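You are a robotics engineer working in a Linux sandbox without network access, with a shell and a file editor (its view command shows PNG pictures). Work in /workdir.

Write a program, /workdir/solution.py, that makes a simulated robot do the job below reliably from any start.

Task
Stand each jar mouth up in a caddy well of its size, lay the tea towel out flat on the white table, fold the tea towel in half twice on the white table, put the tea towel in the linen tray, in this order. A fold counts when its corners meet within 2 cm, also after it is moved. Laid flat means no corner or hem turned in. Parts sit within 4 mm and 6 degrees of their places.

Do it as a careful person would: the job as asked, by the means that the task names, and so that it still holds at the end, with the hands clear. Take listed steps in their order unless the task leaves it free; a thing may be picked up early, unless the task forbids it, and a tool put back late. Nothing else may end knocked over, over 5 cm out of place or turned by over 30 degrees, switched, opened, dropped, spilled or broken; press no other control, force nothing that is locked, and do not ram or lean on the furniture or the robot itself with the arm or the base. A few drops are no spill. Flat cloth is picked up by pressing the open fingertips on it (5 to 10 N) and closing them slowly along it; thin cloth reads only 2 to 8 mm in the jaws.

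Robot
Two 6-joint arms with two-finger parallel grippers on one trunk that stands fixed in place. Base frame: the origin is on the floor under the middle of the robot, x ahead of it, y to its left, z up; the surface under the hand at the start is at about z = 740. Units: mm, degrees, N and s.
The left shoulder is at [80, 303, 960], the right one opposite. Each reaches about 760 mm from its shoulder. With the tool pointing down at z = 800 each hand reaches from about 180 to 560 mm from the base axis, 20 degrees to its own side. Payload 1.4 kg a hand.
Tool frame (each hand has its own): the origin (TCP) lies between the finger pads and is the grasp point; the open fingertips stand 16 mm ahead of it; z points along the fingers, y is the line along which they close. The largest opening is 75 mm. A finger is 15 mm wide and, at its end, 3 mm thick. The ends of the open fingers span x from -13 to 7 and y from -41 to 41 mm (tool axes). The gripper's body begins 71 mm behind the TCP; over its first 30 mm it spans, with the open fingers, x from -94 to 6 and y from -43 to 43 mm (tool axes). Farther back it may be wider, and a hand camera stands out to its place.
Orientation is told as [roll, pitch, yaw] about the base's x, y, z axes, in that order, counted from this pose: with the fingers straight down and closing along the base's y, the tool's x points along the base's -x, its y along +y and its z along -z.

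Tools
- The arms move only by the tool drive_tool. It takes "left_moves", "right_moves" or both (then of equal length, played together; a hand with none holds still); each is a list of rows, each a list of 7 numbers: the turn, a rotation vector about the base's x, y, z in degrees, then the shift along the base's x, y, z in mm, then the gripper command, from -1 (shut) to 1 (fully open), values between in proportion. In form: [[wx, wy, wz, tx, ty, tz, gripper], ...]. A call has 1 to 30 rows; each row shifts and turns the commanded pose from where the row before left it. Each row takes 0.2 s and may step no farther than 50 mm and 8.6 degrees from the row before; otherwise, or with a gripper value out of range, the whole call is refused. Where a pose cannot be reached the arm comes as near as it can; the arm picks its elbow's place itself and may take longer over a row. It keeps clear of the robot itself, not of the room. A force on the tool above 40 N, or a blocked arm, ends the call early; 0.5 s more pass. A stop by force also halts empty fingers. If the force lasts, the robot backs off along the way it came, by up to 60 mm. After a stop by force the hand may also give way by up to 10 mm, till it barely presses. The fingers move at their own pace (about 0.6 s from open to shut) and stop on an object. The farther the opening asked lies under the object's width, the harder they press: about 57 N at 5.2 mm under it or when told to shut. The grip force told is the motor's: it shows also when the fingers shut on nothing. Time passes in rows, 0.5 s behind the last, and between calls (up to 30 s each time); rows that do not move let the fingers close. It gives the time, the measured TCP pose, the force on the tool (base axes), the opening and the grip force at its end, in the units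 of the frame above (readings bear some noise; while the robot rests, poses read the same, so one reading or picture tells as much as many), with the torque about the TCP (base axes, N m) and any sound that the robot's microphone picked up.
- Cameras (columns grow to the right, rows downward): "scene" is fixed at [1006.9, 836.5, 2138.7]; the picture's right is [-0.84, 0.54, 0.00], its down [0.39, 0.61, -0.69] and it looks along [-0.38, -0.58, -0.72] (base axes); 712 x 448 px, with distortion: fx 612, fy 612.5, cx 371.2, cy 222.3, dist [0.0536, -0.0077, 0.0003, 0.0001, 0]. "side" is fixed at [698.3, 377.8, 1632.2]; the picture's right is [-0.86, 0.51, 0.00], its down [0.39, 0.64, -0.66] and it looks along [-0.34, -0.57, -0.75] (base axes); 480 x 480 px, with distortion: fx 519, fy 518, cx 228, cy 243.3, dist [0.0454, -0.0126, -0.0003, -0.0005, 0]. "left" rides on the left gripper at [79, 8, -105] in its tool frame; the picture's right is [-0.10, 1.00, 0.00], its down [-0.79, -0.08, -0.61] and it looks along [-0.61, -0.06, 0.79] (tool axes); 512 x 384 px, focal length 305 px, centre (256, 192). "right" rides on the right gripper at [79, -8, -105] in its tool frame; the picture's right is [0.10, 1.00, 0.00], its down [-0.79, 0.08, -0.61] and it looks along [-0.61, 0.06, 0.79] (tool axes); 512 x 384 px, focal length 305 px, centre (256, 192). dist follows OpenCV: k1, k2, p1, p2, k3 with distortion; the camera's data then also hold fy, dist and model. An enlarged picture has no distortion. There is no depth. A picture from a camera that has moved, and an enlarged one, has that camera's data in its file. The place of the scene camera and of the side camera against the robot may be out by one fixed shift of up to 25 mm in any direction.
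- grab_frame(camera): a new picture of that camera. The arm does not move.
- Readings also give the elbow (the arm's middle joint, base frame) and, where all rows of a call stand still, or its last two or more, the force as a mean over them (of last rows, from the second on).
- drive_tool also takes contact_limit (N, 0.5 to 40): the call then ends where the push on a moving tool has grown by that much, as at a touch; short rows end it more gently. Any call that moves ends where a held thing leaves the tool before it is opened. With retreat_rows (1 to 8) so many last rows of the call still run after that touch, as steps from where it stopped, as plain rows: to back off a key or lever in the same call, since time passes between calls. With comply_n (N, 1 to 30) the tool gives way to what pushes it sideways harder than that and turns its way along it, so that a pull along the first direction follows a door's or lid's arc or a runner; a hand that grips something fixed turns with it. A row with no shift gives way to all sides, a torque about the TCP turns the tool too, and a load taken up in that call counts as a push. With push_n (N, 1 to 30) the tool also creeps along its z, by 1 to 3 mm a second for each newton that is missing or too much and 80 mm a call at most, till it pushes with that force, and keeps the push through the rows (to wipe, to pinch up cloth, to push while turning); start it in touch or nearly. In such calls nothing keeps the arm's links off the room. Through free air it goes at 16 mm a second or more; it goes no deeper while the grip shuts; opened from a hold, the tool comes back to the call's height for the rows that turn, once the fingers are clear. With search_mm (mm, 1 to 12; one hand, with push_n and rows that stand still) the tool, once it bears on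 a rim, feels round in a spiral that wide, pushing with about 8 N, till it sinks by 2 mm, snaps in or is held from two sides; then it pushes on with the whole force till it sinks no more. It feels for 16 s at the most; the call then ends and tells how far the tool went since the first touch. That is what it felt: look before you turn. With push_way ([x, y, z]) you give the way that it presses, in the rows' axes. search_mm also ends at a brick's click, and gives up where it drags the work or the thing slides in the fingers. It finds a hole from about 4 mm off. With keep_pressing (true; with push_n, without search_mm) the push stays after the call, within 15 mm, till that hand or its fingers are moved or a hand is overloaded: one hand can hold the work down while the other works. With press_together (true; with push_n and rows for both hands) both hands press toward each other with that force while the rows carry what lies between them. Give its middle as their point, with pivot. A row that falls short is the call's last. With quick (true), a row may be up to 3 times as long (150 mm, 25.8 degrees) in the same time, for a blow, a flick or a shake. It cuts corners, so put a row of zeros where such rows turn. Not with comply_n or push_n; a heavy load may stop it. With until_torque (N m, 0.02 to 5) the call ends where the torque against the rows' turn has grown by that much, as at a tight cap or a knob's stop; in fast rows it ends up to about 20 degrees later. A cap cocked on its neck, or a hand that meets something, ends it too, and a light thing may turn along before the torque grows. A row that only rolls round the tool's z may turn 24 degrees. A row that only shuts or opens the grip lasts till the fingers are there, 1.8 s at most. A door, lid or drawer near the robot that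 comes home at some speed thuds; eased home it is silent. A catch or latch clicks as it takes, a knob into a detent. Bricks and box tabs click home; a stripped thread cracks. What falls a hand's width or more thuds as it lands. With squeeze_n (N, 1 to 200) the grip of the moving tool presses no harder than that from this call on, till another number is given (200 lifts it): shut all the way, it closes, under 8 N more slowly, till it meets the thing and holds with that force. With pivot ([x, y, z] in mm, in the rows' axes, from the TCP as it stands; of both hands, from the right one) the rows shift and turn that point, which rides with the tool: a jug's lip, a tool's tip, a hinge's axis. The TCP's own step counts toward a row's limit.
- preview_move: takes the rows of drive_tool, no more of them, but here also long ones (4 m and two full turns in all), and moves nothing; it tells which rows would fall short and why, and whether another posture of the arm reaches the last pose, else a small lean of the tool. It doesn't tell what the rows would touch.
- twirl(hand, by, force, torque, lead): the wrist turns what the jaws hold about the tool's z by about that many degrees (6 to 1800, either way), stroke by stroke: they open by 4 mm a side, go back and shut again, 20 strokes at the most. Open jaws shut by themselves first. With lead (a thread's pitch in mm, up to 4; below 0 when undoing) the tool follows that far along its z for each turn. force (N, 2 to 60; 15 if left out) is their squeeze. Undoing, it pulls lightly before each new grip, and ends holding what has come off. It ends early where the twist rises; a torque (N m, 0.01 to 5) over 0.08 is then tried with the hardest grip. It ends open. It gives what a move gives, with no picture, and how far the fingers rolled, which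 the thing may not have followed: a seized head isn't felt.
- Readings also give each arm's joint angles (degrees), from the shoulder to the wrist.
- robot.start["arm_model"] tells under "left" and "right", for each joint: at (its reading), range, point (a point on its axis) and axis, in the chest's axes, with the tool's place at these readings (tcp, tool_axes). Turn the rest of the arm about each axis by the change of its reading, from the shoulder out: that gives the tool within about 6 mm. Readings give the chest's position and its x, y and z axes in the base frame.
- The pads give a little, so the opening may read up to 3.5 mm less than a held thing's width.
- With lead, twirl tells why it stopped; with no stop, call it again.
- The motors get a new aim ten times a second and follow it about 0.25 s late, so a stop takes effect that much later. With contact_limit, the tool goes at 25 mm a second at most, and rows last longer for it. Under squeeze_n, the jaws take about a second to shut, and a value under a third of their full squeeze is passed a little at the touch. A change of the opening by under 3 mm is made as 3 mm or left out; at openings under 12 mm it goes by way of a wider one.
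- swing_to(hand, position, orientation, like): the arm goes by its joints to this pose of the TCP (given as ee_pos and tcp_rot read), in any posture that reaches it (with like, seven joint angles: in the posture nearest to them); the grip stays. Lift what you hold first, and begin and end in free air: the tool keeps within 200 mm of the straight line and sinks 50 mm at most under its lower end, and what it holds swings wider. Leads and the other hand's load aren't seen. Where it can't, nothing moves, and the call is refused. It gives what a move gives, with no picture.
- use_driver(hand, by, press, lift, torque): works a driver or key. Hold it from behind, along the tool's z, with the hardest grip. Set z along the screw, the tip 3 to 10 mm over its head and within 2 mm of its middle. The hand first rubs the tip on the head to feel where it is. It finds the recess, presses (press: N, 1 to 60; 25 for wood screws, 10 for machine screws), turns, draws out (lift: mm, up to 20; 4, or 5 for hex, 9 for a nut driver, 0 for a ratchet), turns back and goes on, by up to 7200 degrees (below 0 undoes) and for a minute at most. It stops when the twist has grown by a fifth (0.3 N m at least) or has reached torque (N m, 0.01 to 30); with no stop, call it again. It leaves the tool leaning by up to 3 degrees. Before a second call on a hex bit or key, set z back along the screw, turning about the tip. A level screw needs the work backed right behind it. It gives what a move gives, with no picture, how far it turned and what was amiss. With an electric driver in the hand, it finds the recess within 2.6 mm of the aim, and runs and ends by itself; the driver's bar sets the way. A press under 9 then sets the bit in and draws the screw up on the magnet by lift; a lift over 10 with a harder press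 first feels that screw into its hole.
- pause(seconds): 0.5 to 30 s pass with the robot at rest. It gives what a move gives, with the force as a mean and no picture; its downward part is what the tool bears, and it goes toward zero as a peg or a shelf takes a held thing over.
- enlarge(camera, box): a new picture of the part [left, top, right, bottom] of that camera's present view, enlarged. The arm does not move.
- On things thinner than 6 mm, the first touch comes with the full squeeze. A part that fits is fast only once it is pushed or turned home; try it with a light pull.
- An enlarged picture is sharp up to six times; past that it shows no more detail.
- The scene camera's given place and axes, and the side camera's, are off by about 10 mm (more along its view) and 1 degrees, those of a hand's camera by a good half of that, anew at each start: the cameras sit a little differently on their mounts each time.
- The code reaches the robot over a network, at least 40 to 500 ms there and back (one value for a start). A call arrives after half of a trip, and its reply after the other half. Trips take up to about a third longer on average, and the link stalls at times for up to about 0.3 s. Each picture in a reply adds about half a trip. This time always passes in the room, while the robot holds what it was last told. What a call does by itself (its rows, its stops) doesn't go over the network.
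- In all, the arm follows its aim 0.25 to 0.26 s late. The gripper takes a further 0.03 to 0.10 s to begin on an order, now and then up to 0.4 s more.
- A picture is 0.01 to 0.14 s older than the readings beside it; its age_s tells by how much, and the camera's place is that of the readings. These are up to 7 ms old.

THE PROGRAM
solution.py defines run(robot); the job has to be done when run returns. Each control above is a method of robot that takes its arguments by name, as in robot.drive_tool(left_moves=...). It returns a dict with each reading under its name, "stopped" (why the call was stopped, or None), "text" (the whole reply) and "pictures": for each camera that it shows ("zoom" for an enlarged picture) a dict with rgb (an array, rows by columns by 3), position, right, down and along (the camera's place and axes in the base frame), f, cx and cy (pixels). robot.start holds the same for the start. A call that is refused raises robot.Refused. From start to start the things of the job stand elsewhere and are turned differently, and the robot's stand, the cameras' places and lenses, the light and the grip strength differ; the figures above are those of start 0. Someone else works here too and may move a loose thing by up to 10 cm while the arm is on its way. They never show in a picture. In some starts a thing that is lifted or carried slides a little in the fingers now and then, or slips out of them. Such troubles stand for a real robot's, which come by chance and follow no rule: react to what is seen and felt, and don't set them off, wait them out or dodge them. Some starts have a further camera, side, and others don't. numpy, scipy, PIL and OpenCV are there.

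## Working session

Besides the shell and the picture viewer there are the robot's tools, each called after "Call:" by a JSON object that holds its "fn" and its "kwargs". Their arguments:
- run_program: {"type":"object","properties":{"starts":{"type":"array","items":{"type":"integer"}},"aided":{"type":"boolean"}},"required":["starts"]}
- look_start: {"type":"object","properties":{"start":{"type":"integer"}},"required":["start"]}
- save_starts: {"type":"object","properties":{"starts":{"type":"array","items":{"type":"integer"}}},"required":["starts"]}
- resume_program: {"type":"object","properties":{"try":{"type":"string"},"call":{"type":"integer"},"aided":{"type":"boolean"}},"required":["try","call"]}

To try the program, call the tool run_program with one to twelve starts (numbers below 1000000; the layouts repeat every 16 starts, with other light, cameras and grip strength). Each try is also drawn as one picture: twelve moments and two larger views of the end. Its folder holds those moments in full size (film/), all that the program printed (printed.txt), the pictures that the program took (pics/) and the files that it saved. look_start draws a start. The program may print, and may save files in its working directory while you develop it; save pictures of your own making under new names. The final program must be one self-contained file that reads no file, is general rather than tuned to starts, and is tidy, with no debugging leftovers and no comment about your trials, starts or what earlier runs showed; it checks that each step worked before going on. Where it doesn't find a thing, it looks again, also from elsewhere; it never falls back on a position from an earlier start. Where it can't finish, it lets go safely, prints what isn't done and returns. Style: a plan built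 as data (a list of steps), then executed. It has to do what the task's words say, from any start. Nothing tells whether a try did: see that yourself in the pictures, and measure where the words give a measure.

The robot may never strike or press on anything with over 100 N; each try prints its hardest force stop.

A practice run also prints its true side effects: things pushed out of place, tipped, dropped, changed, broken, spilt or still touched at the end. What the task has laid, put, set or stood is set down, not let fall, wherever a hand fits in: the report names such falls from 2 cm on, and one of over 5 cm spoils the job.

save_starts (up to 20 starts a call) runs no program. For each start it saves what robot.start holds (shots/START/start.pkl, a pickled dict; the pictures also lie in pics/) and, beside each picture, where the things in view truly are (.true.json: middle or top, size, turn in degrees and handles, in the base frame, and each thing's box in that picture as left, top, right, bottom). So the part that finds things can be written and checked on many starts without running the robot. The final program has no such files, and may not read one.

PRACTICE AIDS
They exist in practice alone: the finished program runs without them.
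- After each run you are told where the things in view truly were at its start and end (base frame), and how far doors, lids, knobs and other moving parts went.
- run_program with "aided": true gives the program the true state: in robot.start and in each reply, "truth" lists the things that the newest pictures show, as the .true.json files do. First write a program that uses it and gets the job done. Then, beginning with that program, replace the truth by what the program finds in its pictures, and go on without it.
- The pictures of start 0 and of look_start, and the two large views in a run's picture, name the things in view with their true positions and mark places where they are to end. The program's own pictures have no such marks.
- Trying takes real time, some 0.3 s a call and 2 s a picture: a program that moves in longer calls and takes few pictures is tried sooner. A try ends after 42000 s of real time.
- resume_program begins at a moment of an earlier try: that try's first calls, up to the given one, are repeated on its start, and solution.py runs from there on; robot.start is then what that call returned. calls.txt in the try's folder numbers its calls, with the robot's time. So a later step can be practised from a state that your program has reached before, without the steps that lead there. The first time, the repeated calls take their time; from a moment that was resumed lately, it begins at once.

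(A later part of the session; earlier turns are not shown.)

```bash
cd /workdir; python3 dev/sum.py 076 2>/dev/null | cut -c1-220 | head -30; grep -h "see_towel" runs/076_start*/out.txt | wc -l; cat dev/jr.py | head -20; sed -n 1,40p src/40_find.py | grep -A28 "^class Grid"
```

```text
== 076_start32

   STEP find the things on the table r0
   STEP stand the jars in the caddy r100
   STEP lay the tea towel out flat r347
    t179 a0.19 r30 o0.23 > TIP c3.5
    t199 a0.35 r41 o0.39 > TIP c8.5
    t224 a0.50 r187 o0.53 > TIP c9.0
   STEP FAILED the tea towel is not in sight r938
   STEP lay the tea towel out flat r948
   STEP FAILED the tea towel is not in sight r990
   END ma r997 c65
== 076_start33

   STEP find the things on the table r0
   STEP stand the jars in the caddy r97
   STEP lay the tea towel out flat r376
    t176 a0.21 r23 o0.24 > TOP_LAYER c2.9
    t209 a0.51 r161 o0.55 > CORNER c7.3
    t231 a0.98 r9 o0.98 err[13 4 4 3] z[-2 1 1 8]
   STEP fold the tea towel in half r670 > MIDDLE c1.2
    t265 a0.49 r23 o0.51 gaps[24 18 310 300 324 286]
   STEP fold the tea towel in half again r803 > RESTING_TOUCH c3.5
    t288 a0.48 r17 o0.51 gaps[24 18 312 302 326 289] > HOOK c20.1
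    t348 a0.25 r10 o0.26 gaps[40 16 27 47 32 33]
   STEP put the tea towel in the linen tray r1263 > TOWING c4.1
    t383 a0.21 r16 o0.25 gaps[41 29 18 45 31 39]
   STEP take the hands clear r1393
   END ma r1401 c71
== 076_start34
223
def truth_map(st,robot):
    tt=[t for t in robot.known.values() if t['name']=='white table'][0]; T=Landmark.table([*tt['top'][:2],tt['yaw']*DEG])
    return lambda p: st.room.table.to_room(T.to_own(np.array(p,float)))
def jar_truth(robot,st,m):
    f=truth_map(st,robot); js=robot.thing('washed'); c=robot.known['jar caddy']
    if not js: return None
    t=min(js,key=lambda t:norm(f(t['centre'])-m.arm.pose[0])); C=Landmark.caddy([*c['centre'][:2],(c['yaw']+90)*DEG])
    return ((C.to_own(np.array(t['centre']))-[WELL_PLACES[m.well or 0],0,m.kind.height/2+774])@C.axes.T).round(),t['tilt'],c['centre'][:2],c['yaw']
def trace_jars(robot,st):
    trace('measure_jar',lambda r,v,k,f,*a:((r[0]-f).round(1),round(float(r[2]),2)) if norm(r[0]-f)>4 or r[2]<.36 else ...)
    trace('measure_caddy',lambda r,*a:(r[0][:3].round(1),round(float(r[1]),2)))
    trace('next_transfer',lambda t,p:(t.jar.kind.name,t.jar.foot,t.goal.well,t.arm.name,np.array([t.lean,t.pick_yaw,t.place_yaw])/DEG,round(t.merit,1)),JarPlanner)
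    for n in('enter','seat'): trace(n,lambda r,m,*a:(r,(m.foot-m.mouth).round(),jar_truth(robot,st,m)),JarMove)
    trace('run',lambda r,m:jar_truth(robot,st,m),JarMove)
    trace('check_grip',lambda r,m:'SLID' if r else ...,JarMove)
    trace('look_for_jars',lambda r,st:[(j.kind.name,j.foot.round(),j.well,(np.array(j.tilt)/DEG).round()) for j in st.room.jars])
    trace('fit_fallen_jar',lambda r,*a:(r[0].middle.round(),(r[0].tilt/DEG).round(),round(r[1],2),[(truth_map(st,robot)(t['centre']).round(),t['tilt']) for t in robot.thing('washed') if t['tilt']>5]))
    trace('resync',lambda r,*a:'',Rig)
```

```bash
cd /workdir; cat dev/t33.py; cat > dev/t70.py <<'EOF'
"""collect close-ups with truth -> /tmp/cu.pk"""
import sys,re,pickle,glob,os; sys.path.insert(0,'/workdir/dev')
from lg import *; import sol; from sol import *
exec(open('/workdir/dev/jr.py').read())
class R: pass
out=[]
for run in sorted(os.path.basename(d) for d in glob.glob('/workdir/runs/076_start*')):
    txt=open(f'/workdir/runs/{run}/out.txt').read(); L=load(run,False)
    for m in re.finditer(r"see_towel \('(t\d+)', 'area ([\d.]+) seen [\d.]+ rag (\d+)'",txt):
        tag,area,rag=m.group(1),float(m.group(2)),int(m.group(3)); n=int(tag[1:])
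        if rag>=25 or n<200 and area<.4: continue
        st,known=pickle.load(open(f'/workdir/runs/{run}/{tag}.pk','rb')); r=R(); r.known=known; f=truth_map(st,r)
        true=np.array([f(c) for c in known['tea towel']['own_corners']]); views=[]
        k=n
        while k>0 and not (L[k][0] in('grab_frame','enlarge') and L[k][1]['camera'] in('left','right') and False): 
            k-=1
            if n-k>12: break
        vs=[]
        for i in range(n+1,len(L)):
            name,kw,rep=L[i]
            if name not in('enlarge','grab_frame') or kw['camera'] not in('left','right'): break
            p=list(rep['pictures'].values())[0]; p=dict(p,rgb=cv2.imdecode(p['rgb'],1)); vs.append(View(st.cameras[kw['camera']],p,st.arms))
        fx=[]
        for i in range(n,n-3,-1):
            name,kw,rep=L[i]
            if name in('enlarge','grab_frame') and kw['camera'] in('scene','side'):
                p=list(rep['pictures'].values())[0]; p=dict(p,rgb=cv2.imdecode(p['rgb'],1)); fx.append(View(st.cameras[kw['camera']],p,st.arms))
        if vs: out.append(dict(run=run,tag=tag,area=area,rag=rag,true=true,views=vs,open=known['tea towel'].get('lies_open')))
        print(run,tag,area,rag,len(vs),end=' | ')
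pickle.dump(out,open('/tmp/cu.pk','wb')); print(len(out))
EOF
python3 build.py >/dev/null; python3 dev/t70.py; ls -la /tmp/cu.pk; free -m
```

```text
"""re-run Towel on the views before saved states: t33.py RUN tag..."""
from lg import *
from sol import *
import types,time
from mont import mont
exec(open('dev/jr.py').read()); exec(open('dev/tw.py').read())
def towel_at(run,tag,V={}):
    st,known=pickle.load(open(f'runs/{run}/{tag}.pk','rb')); n=int(tag[1:4])
    if V.get('run')!=run: V.clear(); V.update(logviews(run,pickle.load(open(f'runs/{run}/{tag}.pk','rb'))[0])); V['run']=run
    ks=sorted(k for k in V if k!='run' and n-6<k<=n); rb=types.SimpleNamespace(known=known)
    return st,Towel(st.room,[V[k] for k in ks]),towel_truth(st,rb),known
if __name__=='__main__':
    ims=[]
    for a in sys.argv[1:]:
        run,tag=a.split(':'); st,tw,c,known=towel_at(run,tag); q=tw.corners
        print(a,len(tw.views),'area %.2f'%(tw.area/TOWEL_AREA),side_lengths(q).round(),'true',side_lengths(c).round(),'err',(q[norm(q[:,None,:2]-c[:,:2]).argmin(0)]-c)[:,:2].round().tolist(),'rag %.0f'%tw.raggedness,known['tea towel'].get('lies_open'),[int(tw.has_moved(v)) for v in tw.views])
        draw_towel(st,tw,'/tmp/x.png',c); ims.append(cv2.imread('/tmp/x.png'))
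    mont(ims,3,'view/a.png',449)
076_start33 t231 0.98 9 6 | 076_start33 t265 0.49 23 6 | 076_start33 t288 0.48 17 7 | 076_start33 t348 0.25 10 8 | 076_start33 t383 0.21 16 8 | 076_start34 t227 1.0 9 6 | 076_start34 t261 0.52 10 5 | 076_start34 t281 0.48 8 7 | 076_start34 t343 0.24 10 8 | 076_start34 t384 0.19 8 8 | 076_start35 t375 0.19 17 4 | 076_start35 t403 0.24 21 7 | 076_start35 t610 0.71 23 4 | 076_start35 t659 0.73 15 6 | 076_start36 t251 0.98 10 6 | 076_start36 t274 0.97 15 4 | 076_start36 t304 0.49 14 6 | 076_start36 t325 0.44 16 6 | 076_start36 t360 0.72 23 6 | 076_start36 t488 0.78 19 7 | 076_start36 t657 0.63 21 5 | 076_start36 t688 0.9 14 5 | 076_start36 t717 0.87 22 4 | 076_start36 t844 0.96 17 6 | 076_start36 t878 0.5 12 8 | 076_start36 t901 0.44 16 7 | 076_start37 t342 0.99 20 5 | 076_start37 t369 0.83 17 4 | 076_start37 t395 1.0 18 5 | 076_start37 t415 0.73 18 7 | 076_start37 t450 0.97 17 6 | 076_start37 t482 0.49 15 7 | 076_start37 t505 0.46 12 7 | 076_start37 t571 0.24 15 8 | 076_start37 t617 0.2 18 8 | 076_start38 t261 0.87 17 6 | 076_start38 t292 0.81 21 5 | 076_start38 t321 0.99 20 7 | 076_start38 t373 0.99 15 6 | 076_start38 t407 0.48 11 8 | 076_start38 t431 0.47 15 7 | 076_start38 t528 0.45 13 6 | 076_start38 t594 0.23 15 7 | 076_start38 t636 0.19 22 8 | 076_start39 t281 0.6 22 5 | 076_start39 t409 0.61 21 5 | 076_start39 t459 0.99 17 6 | 076_start39 t488 0.96 15 6 | 076_start39 t516 0.88 23 6 | 076_start39 t547 0.99 16 6 | 076_start39 t619 0.41 23 5 | 076_start39 t697 0.76 13 6 | 076_start39 t726 0.78 13 8 | 076_start39 t779 0.77 15 7 | 076_start39 t811 0.64 23 6 | 076_start39 t842 0.78 17 6 | 076_start39 t874 0.75 23 6 | 076_start40 t244 0.2 23 8 | 076_start40 t331 0.95 21 5 | 076_start40 t358 0.94 22 6 | 076_start40 t387 0.98 16 7 | 076_start40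 t463 1.0 20 6 | 076_start40 t492 0.97 16 6 | 076_start40 t548 0.98 17 5 | 076_start40 t568 0.97 24 5 | 076_start40 t601 0.97 17 6 | 076_start40 t704 0.97 22 5 | 076_start40 t734 0.98 18 5 | 076_start40 t765 0.48 12 6 | 076_start40 t787 0.47 16 7 | 076_start47 t228 0.84 13 4 | 076_start47 t257 0.91 21 4 | 076_start47 t284 1.01 17 5 | 076_start47 t330 0.98 8 6 | 076_start47 t362 0.55 13 6 | 076_start47 t384 0.5 11 5 | 076_start47 t415 0.5 10 6 | 076_start47 t473 0.24 21 6 | 076_start47 t505 0.16 12 7 | 076_start47 t560 0.41 17 7 | 076_start47 t603 0.89 21 5 | 076_start47 t630 0.82 23 7 | 076_start47 t681 0.94 24 6 | 076_start47 t711 0.94 18 7 | 076_start47 t740 0.88 21 5 | 076_start47 t769 0.96 24 5 | 076_start47 t796 0.97 12 5 | 076_start47 t827 0.49 9 5 | 076_start47 t849 0.46 9 7 | 076_start47 t913 0.21 15 7 | 076_start47 t1076 0.85 24 6 | 076_start47 t1264 0.88 21 4 | 076_start47 t1290 1.0 15 6 | 93
-rw-r--r-- 1 agent agent 443299331 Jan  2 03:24 /tmp/cu.pk
               total        used        free      shared  buff/cache   available
Mem:            3984         527        2021          13        1679        3456
Swap:              0           0           0
```

```bash
cd /workdir; cat > dev/t71.py <<'EOF'
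"""reduce to (view, local truth corners) samples"""
import sys,pickle; sys.path.insert(0,'/workdir/dev')
from lg import *; from sol import *
D=pickle.load(open('/tmp/cu.pk','rb')); S=[]
for d in D:
    c=d['true']; dist=norm(c[:,None]-c); groups=[]
    for i in range(4):
        g=tuple(np.flatnonzero(dist[i]<75))
        if g not in groups: groups.append(g)
    for g in groups:
        m=c[list(g)].mean(0); best=None
        for v in d['views']:
            px=v.project(m); 
            if (abs(2*px/v.size-1)<.6).all():
                q=unit(v.position-m)[2]/norm(v.position-m)**.3
                if not best or q>best[0]: best=q,v
        if best and (len(g)>1 or d['area']>.93): S.append(dict(run=d['run'][4:],tag=d['tag'],g=g,true=c,view=best[1],area=d['area'],open=d['open']))
for s in S: s['view'].filled=s['view'].filled
pickle.dump(S,open('/tmp/cs.pk','wb')); print(len(S),np.bincount([len(s['g']) for s in S]))
EOF
python3 dev/t71.py; cat > dev/t72.py <<'EOF'
import sys,pickle; sys.path.insert(0,'/workdir/dev')
from lg import *; from sol import *
S=pickle.load(open('/tmp/cs.pk','rb')); n=int(sys.argv[1]); ims=[]
for s in [s for s in S if len(s['g'])==n][int(sys.argv[2]):][:int(sys.argv[3])]:
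    c=s['true'][list(s['g'])]; v=s['view']; R=55 if n>1 else 45; N=300 if n>1 else 190
    u=np.linspace(-R,R,N); P=c.mean(0)+np.stack([*np.meshgrid(u,-u),np.zeros((N,N))],-1)
    im=np.ascontiguousarray(sample(v.rgb,v.project(P),0)[...,::-1])
    for k,p in zip(s['g'],c):
        q=v.on_plane(v.project(p),c.mean(0)[2])-c.mean(0); xy=(int((q[0]+R)*N/2/R),int((R-q[1])*N/2/R)); cv2.circle(im,xy,2,(255,0,255),-1); cv2.putText(im,'%d:%.0f'%(k,p[2]-740),xy,0,.4,(255,0,255),1)
    cv2.putText(im,'%s %s %.0fdeg %.0f'%(s['run'][5:],s['tag'],np.arccos(unit(v.position-c[0])[2])/DEG,norm(v.position-c[0])),(3,12),0,.4,(0,0,220),1); ims.append(im)
C=5 if n>1 else 8; ims+=[0*ims[0]]*(-len(ims)%C); cv2.imwrite('/workdir/view/a.png',np.vstack([np.hstack(ims[i:i+C]) for i in range(0,len(ims),C)]))
EOF
python3 dev/t72.py 4 0 15
```

```text
169 [  0 115  44   1   9]
```

View /workdir/view/a.png

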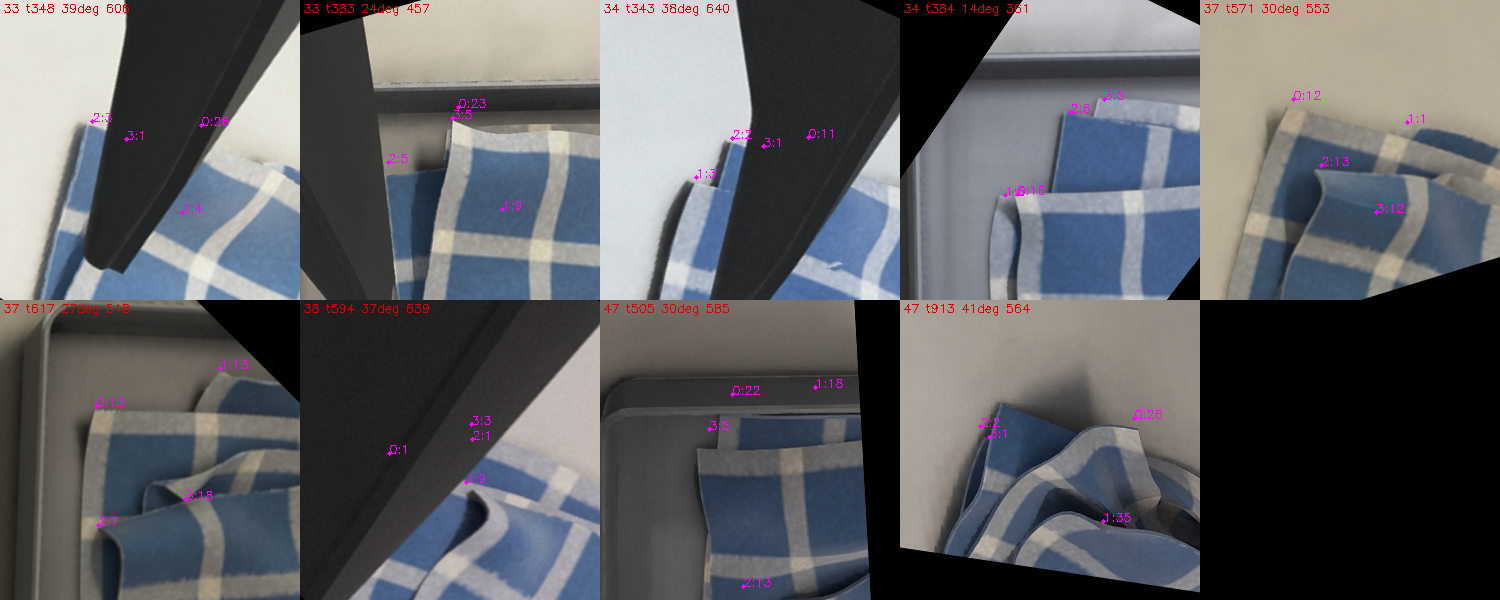

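```bash
cd /workdir; sed -i 's/if (abs(2\*px\/v.size-1)<.6).all():/if (abs(2*px\/v.size-1)<.6).all() and (sample(v.unhidden(),v.project(surroundings(m,14)),0)>.5).all():/' dev/t71.py; python3 dev/t71.py; sed -i 's/N=300 if n>1 else 190/N={1:170,2:220,4:300}[n]/; s/C=5 if n>1 else 8/C={1:9,2:7,4:5}[n]/' dev/t72.py; python3 dev/t72.py 2 0 35; cp view/a.png view/b.png; python3 dev/t72.py 1 0 54
```

```text
159 [  0 110  39   1   9]
```

View /workdir/view/b.png

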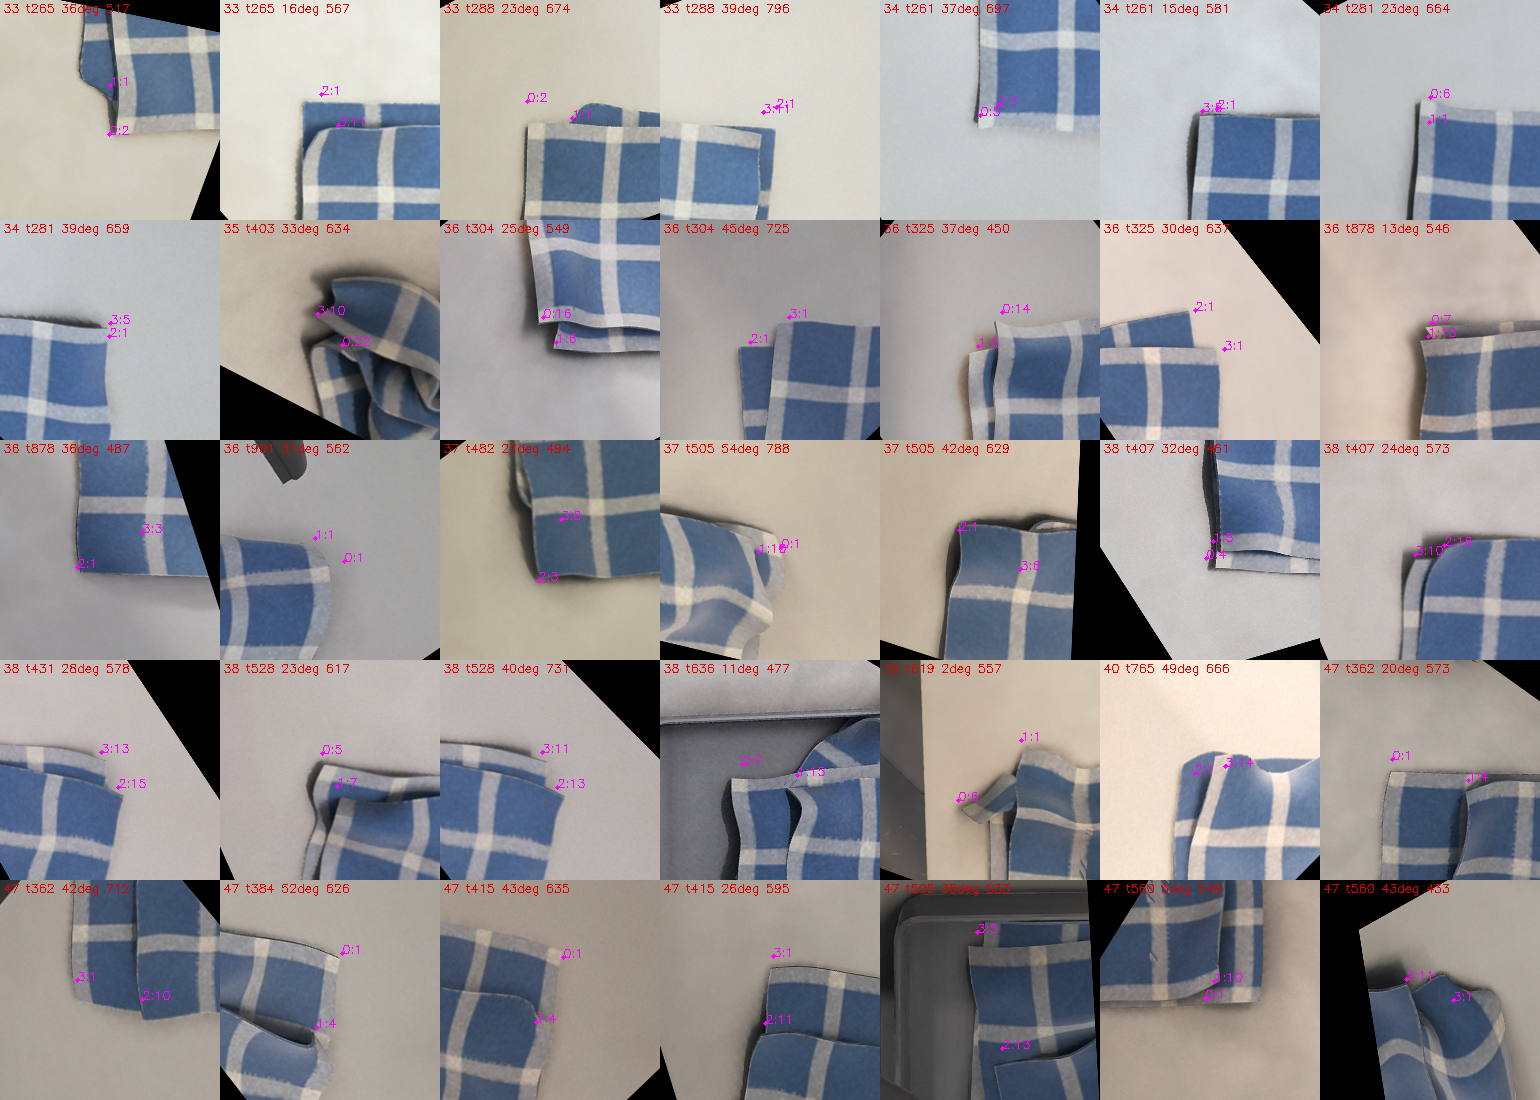

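View /workdir/view/a.png

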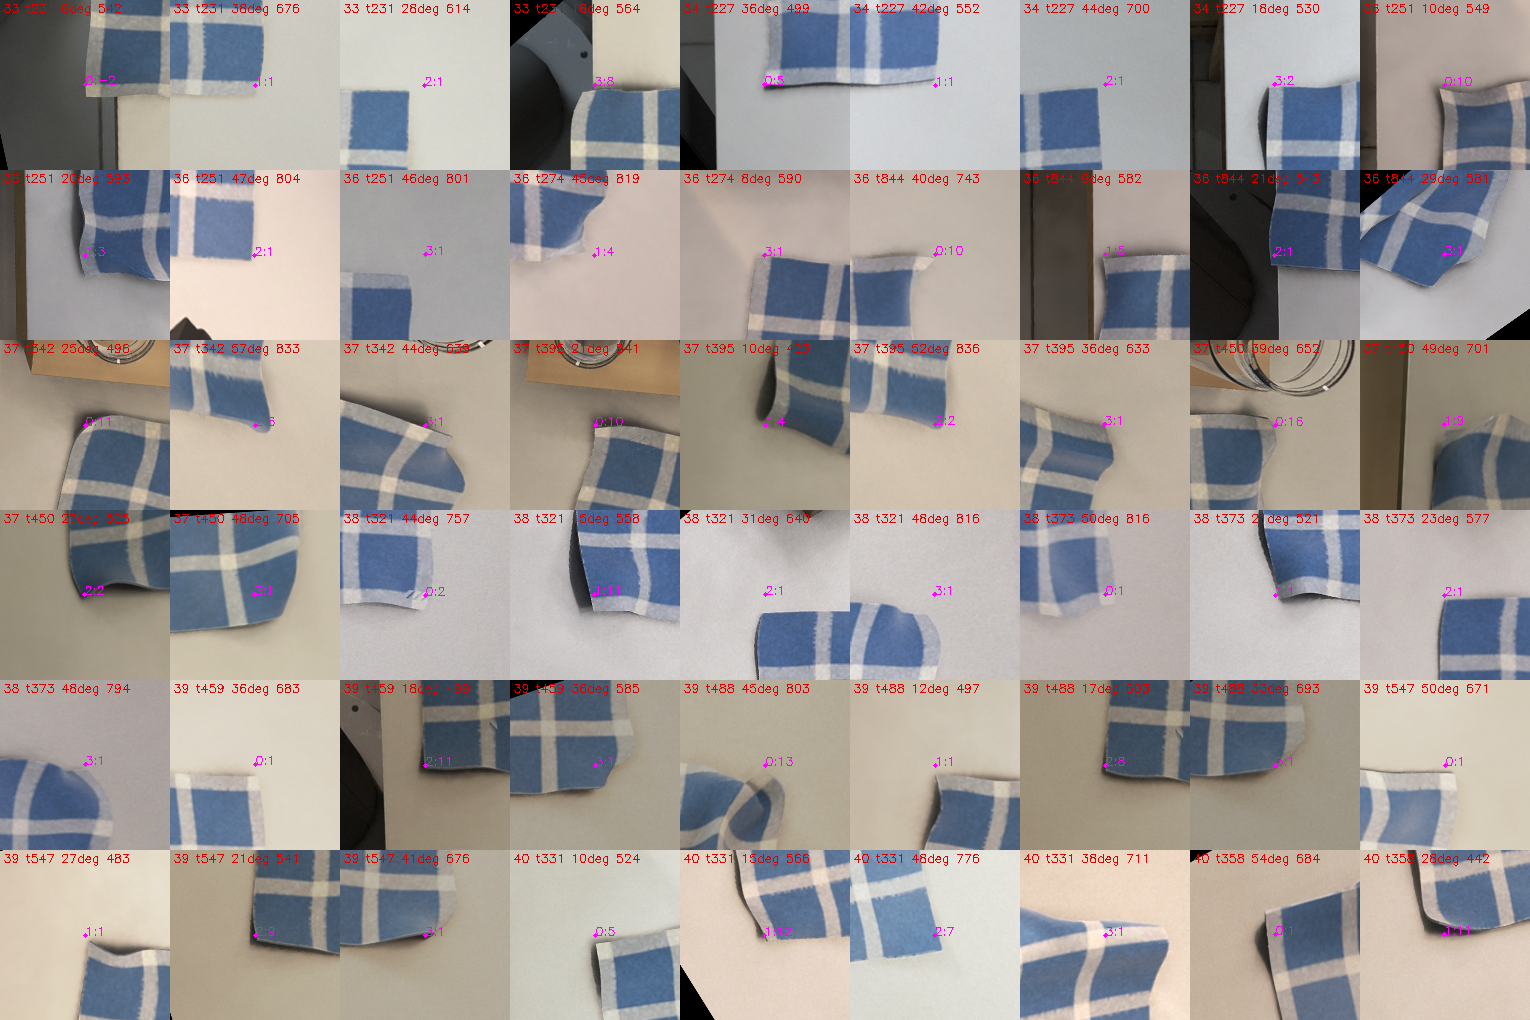

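```bash
cd /workdir; cat > dev/t73.py <<'EOF'
import re,glob,sys,numpy as np
for d in sorted(glob.glob(f'/workdir/runs/{sys.argv[1]}_start*')):
    print('==',d[-2:]); txt=open(d+'/out.txt').read(); txt=txt[txt.find('STEP lay'):]; k=txt.find('STEP fold'); txt=txt[:k] if k>0 else txt
    c=None; n=0
    for l in txt.split('\n'):
        m=re.search(r"see_towel \('(t\d+)', 'area ([\d.]+) seen [\d.]+ rag (\d+)'.*'true', \[([^\]]*)\], array\(\[([^\]]*)\]\), 'err', array\(\[([^\]]*)\]\), ([\d.]+)",l)
        if m: print('  ',m.group(1),'open',m.group(7),'rag',m.group(3),*(['gaps',m.group(4).replace(',',''),'z',m.group(5).replace('.','').replace(',',''),'err',m.group(6).replace('.','').replace(',','')] if float(m.group(7))>.85 else []),end=' '); n+=1
        m=re.search(r"HAUL \w+ (\w+) c([\d.]+) gap\d+ turn(-?\d+) (.*)",l)
        if m: kind=m.group(1); P=np.array([[int(x) for x in p.split()] for p in re.findall(r"[lr] \[([^\]]*)\]>",m.group(4))]); print('>',kind[:4],'c'+m.group(2),'turn',m.group(3),end=' ')
        m=re.search(r"pinch \(.*?\], \[(\(.*?\))\], (\[\[.*?\]\])",l)
        if m:
            c=np.array(eval(m.group(2))); D=np.linalg.norm(P[:,None]-c[:,:2],axis=-1); print('held',[(int(r.argmin()),int(r.min())) for r in D],'w',re.findall(r"', ([\d.]+),",m.group(1)))
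        if 'TROUBLE' in l and 'haul' in l: print('TROUBLE',l[-30:])
        if n>7: break
    print()
EOF
python3 dev/t73.py 076 | sed 's/  */ /g' | cut -c1-190
```

```text
== 32
 t179 open 0.23 rag 30 > TIP c3.5 turn 80 held [(1, 36)] w ['3.0']
 t199 open 0.39 rag 41 > TIP c8.5 turn 31 held [(3, 22), (1, 7)] w ['3.2', '2.5']
 t224 open 0.53 rag 187 > TIP c9.0 turn -1 held [(1, 26), (0, 63)] w ['2.5', '4.0']

== 33
 t176 open 0.24 rag 23 > TOP_ c2.9 turn 20 held [(1, 38), (3, 34)] w ['3.9', '2.6']
 t209 open 0.55 rag 161 > CORN c7.3 turn 32 held [(3, 13), (0, 15)] w ['2.6', '2.6']
 t231 open 0.98 rag 9 gaps 385 383 308 312 492 496 z -2 1 1 8 err 13 4 4 3 
== 34
 t166 open 0.24 rag 29 > TOP_ c3.7 turn 15 held [(2, 27), (3, 30)] w ['2.4', '2.4']
 t192 open 0.42 rag 112 > CORN c7.2 turn 40 held [(3, 15), (0, 6)] w ['2.4', '2.0']
 t227 open 0.98 rag 9 gaps 390 388 312 313 501 498 z 5 1 1 2 err 6 7 2 2 
== 35
 t177 open 0.22 rag 74 > TIP c5.4 turn 18 held [(1, 8), (3, 28)] w ['4.5', '2.5']
 t202 open 0.36 rag 97 > TIP c6.4 turn 20 held [(2, 6), (3, 33)] w ['3.2', '2.5']
 t227 open 0.3 rag 87 > TIP c6.2 turn 21 held [(0, 7), (3, 36)] w ['3.8', '3.9']
 t251 open 0.26 rag 85 > TIP c5.9 turn -8 held [(0, 14), (3, 14)] w ['3.9', '3.9']
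 t275 open 0.25 rag 93 > TIP c6.0 turn -4 held [(0, 13), (3, 23)] w ['7.0', '11.4']
 t299 open 0.2 rag 69 > TIP c7.5 turn 6 held [(1, 2), (3, 33)] w ['3.6', '3.8']
 t326 open 0.3 rag 99 > TIP c4.8 turn -1 held [(1, 47), (0, 41)] w ['4.5', '3.6']
 t350 open 0.25 rag 69 
== 36
 t173 open 0.27 rag 35 > TIP c4.3 turn 13 held [(1, 35), (3, 40)] w ['6.6', '2.4']
 t200 open 0.34 rag 89 > TIP c5.0 turn -7 held [(1, 18), (3, 50)] w ['2.4', '3.1']
 t228 open 0.58 rag 175 > CORN c3.9 turn -29 held [(0, 11), (1, 3)] w ['2.4', '2.4']
 t251 open 0.98 rag 10 gaps 378 394 313 305 494 495 z 10 3 1 1 err 7 4 2 5 
== 37
 t184 open 0.24 rag 54 > TIP c4.9 turn 35 held [(3, 43), (1, 20)] w ['3.4', '3.8']
 t212 open 0.59 rag 144 > CORN c5.0 turn -43 held [(2, 16), (3, 33)] w ['2.7', '2.7']
 t234 open 0.83 rag 35 > CORN c27.4 turn -1 held [(0, 29), (1, 48)] w ['2.5', '1.9']
 t273 open 0.79 rag 28 > CORN c7.4 turn -15 held [(2, 5), (3, 18)] w ['2.3', '2.3']
 t295 open 0.97 rag 30 gaps 348 376 301 298 490 448 z 9 1 5 1 err 7 36 11 12 > CORN c16.1 turn 1 held [(0, 23), (1, 10)] w ['2.7', '2.7']
 t319 open 0.88 rag 25 gaps 332 371 254 283 464 418 z 15 1 5 1 err 12 42 9 24 > CORN c2.2 turn -2 held [(2, 9), (3, 19)] w ['2.1', '2.7']
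 t342 open 0.99 rag 20 gaps 373 379 292 312 491 473 z 11 1 6 1 err 9 12 5 20 > CORN c10.2 turn 1 held [(0, 24), (1, 26)] w ['1.9', '2.5']
 t369 open 0.83 rag 17 
== 38
 t211 open 0.24 rag 42 > TIP c2.2 turn 4 held [(1, 11), (3, 16)] w ['5.8', '3.8']
 t236 open 0.28 rag 83 > TIP c4.1 turn 23 held [(0, 23), (3, 36)] w ['2.9', '3.2']
 t261 open 0.86 rag 17 gaps 282 293 294 311 418 417 z 14 1 1 6 err 49 12 4 48 > CORN c8.1 turn -4 held [(2, 12), (1, 7)] w ['2.2', '2.2']
 t292 open 0.84 rag 21 > CORN c4.2 turn -16 held [(0, 17), (3, 15)] w ['1.9', '2.6']
 t321 open 0.99 rag 20 gaps 380 386 314 306 496 489 z 2 11 1 1 err 1 10 3 1 > CORN c8.2 turn 4 held [(2, 22), (1, 13)] w ['1.9', '2.6']
 t351 open 0.87 rag 36 gaps 332 344 312 303 479 434 z 1 1 7 1 err 4 15 15 4 > CORN c4.2 turn 1 held [(0, 23), (3, 28)] w ['2.2', '2.2']
 t373 open 0.99 rag 15 gaps 380 382 303 312 496 483 z 1 1 1 1 err 11 9 3 7 
== 39
 t230 open 0.23 rag 38 > TIP c3.1 turn 45 held [(1, 17), (3, 36)] w ['3.8', '2.9']
 t256 open 0.58 rag 156 > CORN c7.6 turn -55 held [(0, 17), (2, 72)] w ['2.5', '2.9']
 t281 open 0.63 rag 22 > TOP_ c4.9 turn 2 held [(2, 22), (3, 16)] w ['2.1', '2.5']
 t309 open 0.57 rag 39 > CORN c7.1 turn -0 TROUBLE fingers do not catch the towel
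 t356 open 0.58 rag 25 > TOP_ c2.9 turn 41 held [(1, 29), (3, 39)] w ['2.9', '2.3']
 t383 open 0.53 rag 158 > CORN c7.1 turn -36 held [(0, 14), (1, 45)] w ['2.7', '2.9']
 t409 open 0.64 rag 21 > TOP_ c5.0 turn -82 held [(3, 7), (0, 14)] w ['2.7', '2.5']
 t437 open 0.84 rag 31 
== 40
 t244 open 0.25 rag 23 > TOP_ c2.7 turn 19 held [(2, 42), (3, 18)] w ['2.3', '3.5']
 t286 open 0.61 rag 32 > CORN c4.3 turn -37 held [(0, 15), (1, 8)] w ['2.3', '2.0']
 t308 open 0.97 rag 27 gaps 378 390 278 305 497 466 z 1 11 1 1 err 9 3 3 39 > CORN c2.0 turn 0 held [(2, 5), (3, 35)] w ['2.0', '2.7']
 t331 open 0.97 rag 21 gaps 385 346 301 307 498 451 z 5 12 7 1 err 5 11 4 15 > CORN c4.6 turn 1 held [(0, 21), (1, 17)] w ['2.3', '1.6']
 t358 open 0.96 rag 22 gaps 378 392 272 311 492 472 z 1 11 4 4 err 15 6 8 35 > CORN c2.1 turn -4 held [(2, 4), (3, 36)] w ['2.0', '2.7']
 t387 open 0.99 rag 16 gaps 388 373 303 311 496 481 z 4 11 8 24 err 4 8 6 11 > CORN c4.6 turn -0 held [(0, 21), (1, 9)] w ['2.3', '1.6']
 t416 open 0.97 rag 32 gaps 379 372 259 310 496 443 z 2 16 1 1 err 10 10 5 56 > CORN c4.3 turn -10 held [(2, 30), (3, 49)] w ['2.0', '2.0']
 t441 open 0.89 rag 26 gaps 387 351 288 278 492 435 z 2 16 1 6 err 5 11 34 25 
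== 43
 t198 open 0.25 rag 47 > TIP c19.5 turn -88 held [(3, 18), (1, 54)] w ['3.4', '3.6']
 t226 open 0.39 rag 169 > CORN c13.9 turn 37 held [(0, 12), (3, 45)] w ['1.5', '2.9']
 t266 open 0.66 rag 40 > TIP c3.5 turn -32 held [(2, 43)] w ['2.5']
 t286 open 0.36 rag 91 > CORN c10.3 turn -19 held [(1, 34), (2, 72)] w ['2.1', '2.7']
 t330 open 0.27 rag 89 > TIP c17.6 turn -72 held [(1, 6), (2, 42)] w ['3.2', '9.9']
 t358 open 0.24 rag 52 > TIP c1.8 turn 32 held [(2, 8)] w ['3.6']
 t379 open 0.36 rag 28 > TOP_ c14.6 turn -54 held [(3, 34), (2, 33)] w ['2.1', '2.5']
TROUBLE proached as far as the arm can
 t409 open 0.25 rag 32 
== 45
 t189 open 0.24 rag 44 > TIP c19.9 turn 298 held [(0, 27), (3, 53)] w ['6.2', '3.4']
 t214 open 0.24 rag 68 > TIP c7.6 turn -8 held [(3, 16), (1, 7)] w ['3.7', '4.7']
 t250 open 0.4 rag 83 > TIP c15.1 turn 60 held [(2, 31), (0, 70)] w ['3.4', '3.1']
TROUBLE nd no way there; nothing moved

== 47
 t180 open 0.26 rag 53 > TIP c6.7 turn 15 held [(3, 33), (1, 8)] w ['2.9', '4.2']
 t206 open 0.46 rag 121 > CORN c5.9 turn -29 held [(2, 8), (3, 20)] w ['1.8', '2.6']
 t228 open 0.84 rag 13 > CORN c5.9 turn -8 held [(0, 19), (1, 9)] w ['2.9', '2.2']
 t257 open 0.9 rag 21 gaps 352 372 280 306 476 456 z 1 1 1 1 err 11 12 5 37 > CORN c2.8 turn -2 held [(2, 12), (3, 4)] w ['2.1', '2.6']
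 t284 open 0.99 rag 17 gaps 388 375 313 305 497 485 z 1 1 1 4 err 2 12 13 8 
```

```bash
cd /workdir; cat dev/pick.py; python3 dev/pick.py 5 076 33:176,209 34:166,192 36:200,228 37:184,212,234 39:230,256,281 40:244,286,308 47:180,206,228 38:236,261
```

```text
# pick.py COLS RUN start:tag,tag ...
import sys,os,cv2,numpy as np
sys.path.insert(0,'/workdir/dev'); from mont import mont
cols=int(sys.argv[1]); run=sys.argv[2]; ims=[]
for a in sys.argv[3:]:
    s,tags=a.split(':')
    for t in tags.split(','):
        f=f'/workdir/runs/{run}_start{s}/t{t}'; im=cv2.imread(f+'h.png' if os.path.exists(f+'h.png') else f+'.png'); cv2.putText(im,f's{s} t{t}',(4,20),0,.7,(0,0,200),2); ims.append(im)
mont(ims,cols,'/workdir/view/a.png',min(449,1560//cols))Traceback (most recent call last):
  File "/workdir/dev/pick.py", line 3, in <module>
    sys.path.insert(0,'/workdir/dev'); from mont import mont
                                       ^^^^^^^^^^^^^^^^^^^^^
  File "/workdir/dev/mont.py", line 8, in <module>
    cv2.imwrite('/workdir/view/a.png',np.vstack(rows))
                                      ~~~~~~~~~^^^^^^
    return _nx.concatenate(arrs, 0, dtype=dtype, casting=casting)
           ~~~~~~~~~~~~~~~^^^^^^^^^^^^^^^^^^^^^^^^^^^^^^^^^^^^^^^
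ValueError: need at least one array to concatenate
```

View /workdir/view/a.png

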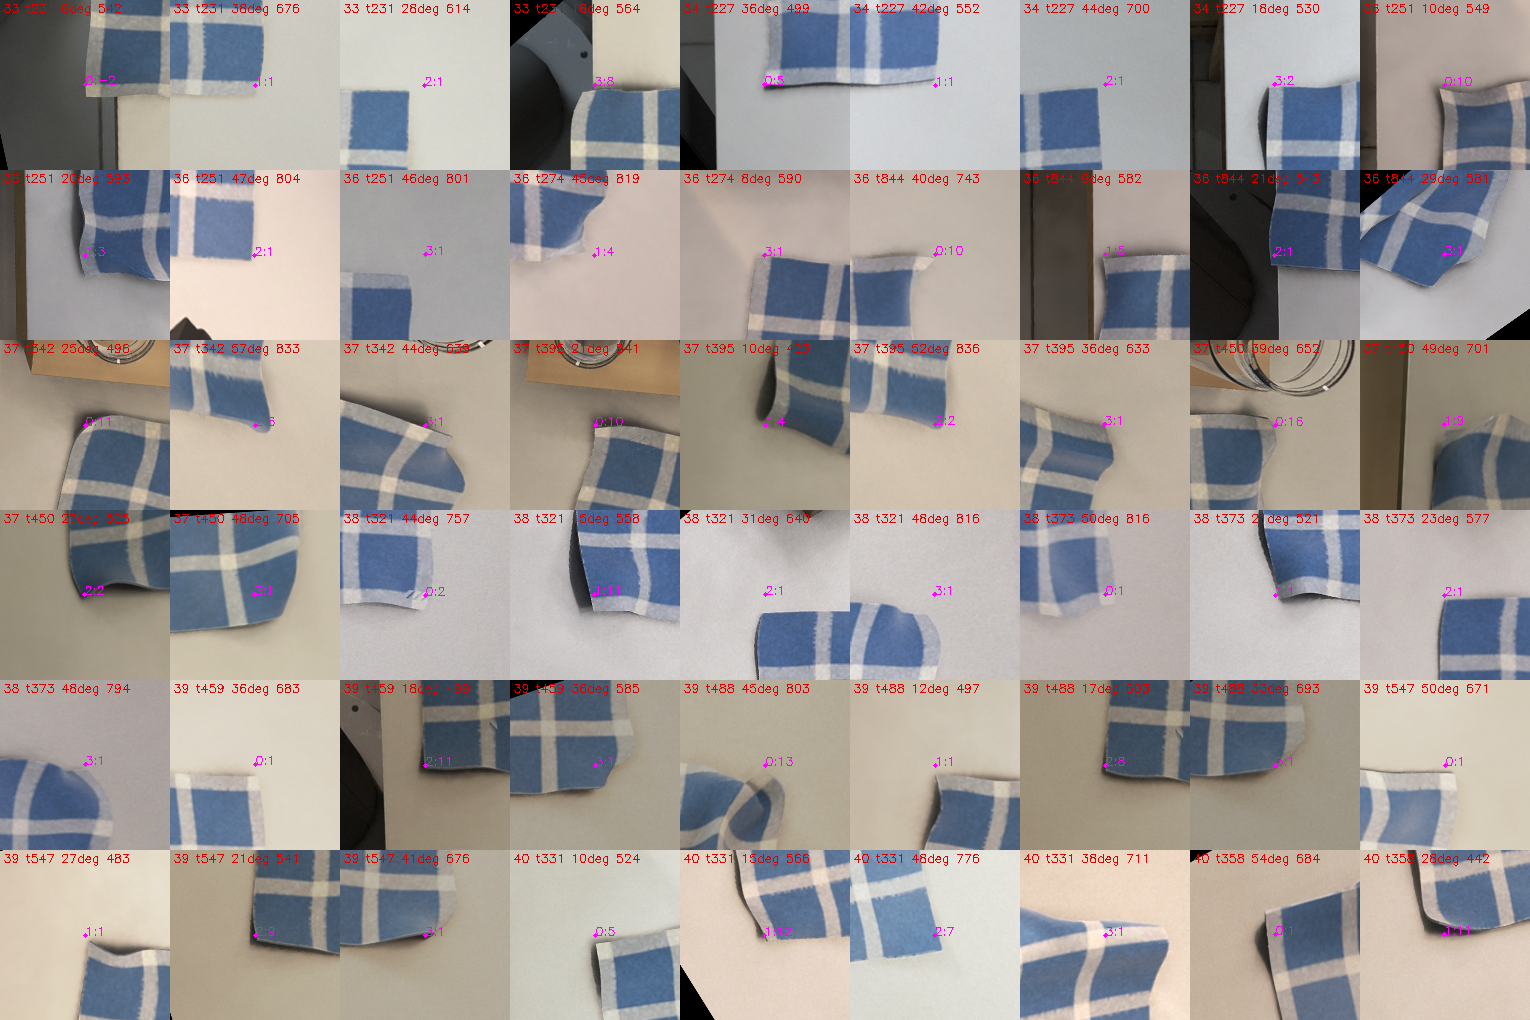

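```bash
cd /workdir; cat > dev/pick.py <<'EOF'
# pick.py COLS RUN start:tag,tag ...
import sys,os,cv2,numpy as np
cols=int(sys.argv[1]); run=sys.argv[2]; ims=[]; H=min(449,1560//cols)
for a in sys.argv[3:]:
    s,tags=a.split(':')
    for t in tags.split(','):
        im=cv2.imread(f'/workdir/runs/{run}_start{s}/t{t}.png'); cv2.putText(im,f's{s}',(60,16),0,.6,(0,0,200),2); ims.append(cv2.resize(im,(H,H),interpolation=cv2.INTER_AREA))
ims+=[0*ims[0]]*(-len(ims)%cols); cv2.imwrite('/workdir/view/a.png',np.vstack([np.hstack(ims[i:i+cols]) for i in range(0,len(ims),cols)]))
EOF
python3 dev/pick.py 5 076 33:176,209 34:166,192 36:200,228 37:184,212,234 39:230,256,281 40:244,286,308 47:180,206,228 38:236,261
```

```text
(no output)
```

View /workdir/view/a.png

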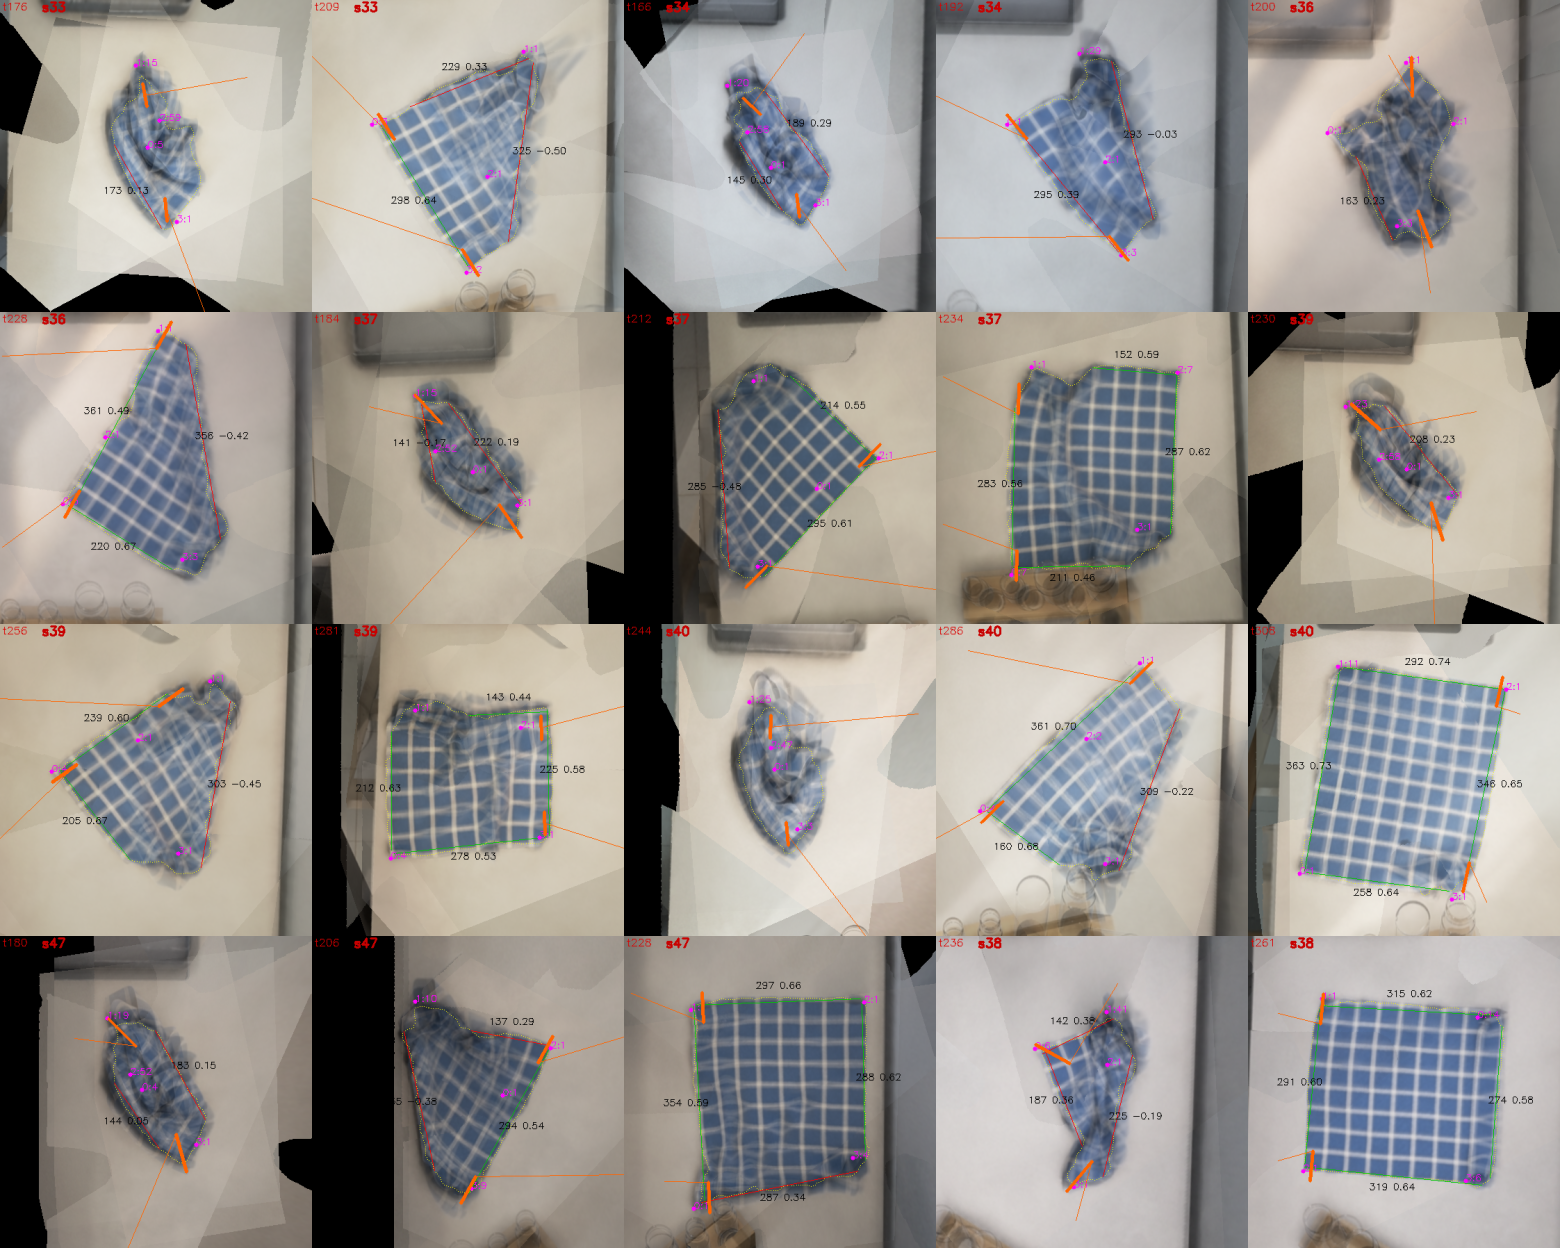

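```bash
cd /workdir
cat > dev/x_r.py <<'EOF'
def experiment(robot):
    st=take_over(robot,'/workdir/runs/076_start34/t343.pk'); say('alive')
EOF
python3 build.py x_r.py
```

```text
3293 lines
```

Call:
{"fn": "resume_program", "kwargs": {"try": "076_start34", "call": 343, "aided": true}}

```text
start 34: the program ran to its end; ended at 670 s after 2 calls; force stops 0; side effects: none; picture: runs/086_start34/film.png
truly, at the start (base frame, mm): jar caddy middle [389.0, 342.0, 757.0], turned 92.0 degrees; small washed jar middle [615.0, 170.0, 773.0], turned -111.0 degrees; small washed jar middle [284.0, 156.0, 773.0], turned 18.0 degrees; large washed jar middle [715.0, 222.0, 787.0], turned -6.0 degrees; large washed jar middle [373.0, 167.0, 787.0], turned 144.0 degrees; tea towel middle [504.0, -32.0, 761.0], its own corners [[509.0, 8.0, 741.0], [428.0, -138.0, 760.0], [465.0, -55.0, 798.0], [590.0, 75.0, 741.0]], 24% lying open; white table top [492.0, -35.0, 740.0], turned 90.0 degrees; tray top [392.0, -355.0, 744.0], turned -90.0 degrees; linen tray middle [392.0, -355.0, 752.0], turned -90.0 degrees
truly, at the end (base frame, mm): jar caddy middle [386.0, 343.0, 757.0], turned 93.0 degrees; small washed jar middle [495.0, 348.0, 783.0], turned -92.0 degrees; small washed jar middle [434.0, 346.0, 783.0], turned 92.0 degrees; large washed jar middle [364.0, 342.0, 797.0], turned 41.0 degrees; large washed jar middle [285.0, 339.0, 797.0], turned 168.0 degrees; tea towel middle [502.0, 15.0, 745.0], its own corners [[478.0, 130.0, 751.0], [443.0, 116.0, 743.0], [457.0, 130.0, 742.0], [469.0, 127.0, 741.0]], 27% lying open; white table top [492.0, -35.0, 740.0], turned 90.0 degrees; tray top [392.0, -355.0, 744.0], turned -90.0 degrees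; linen tray middle [392.0, -355.0, 752.0], turned -90.0 degrees
```

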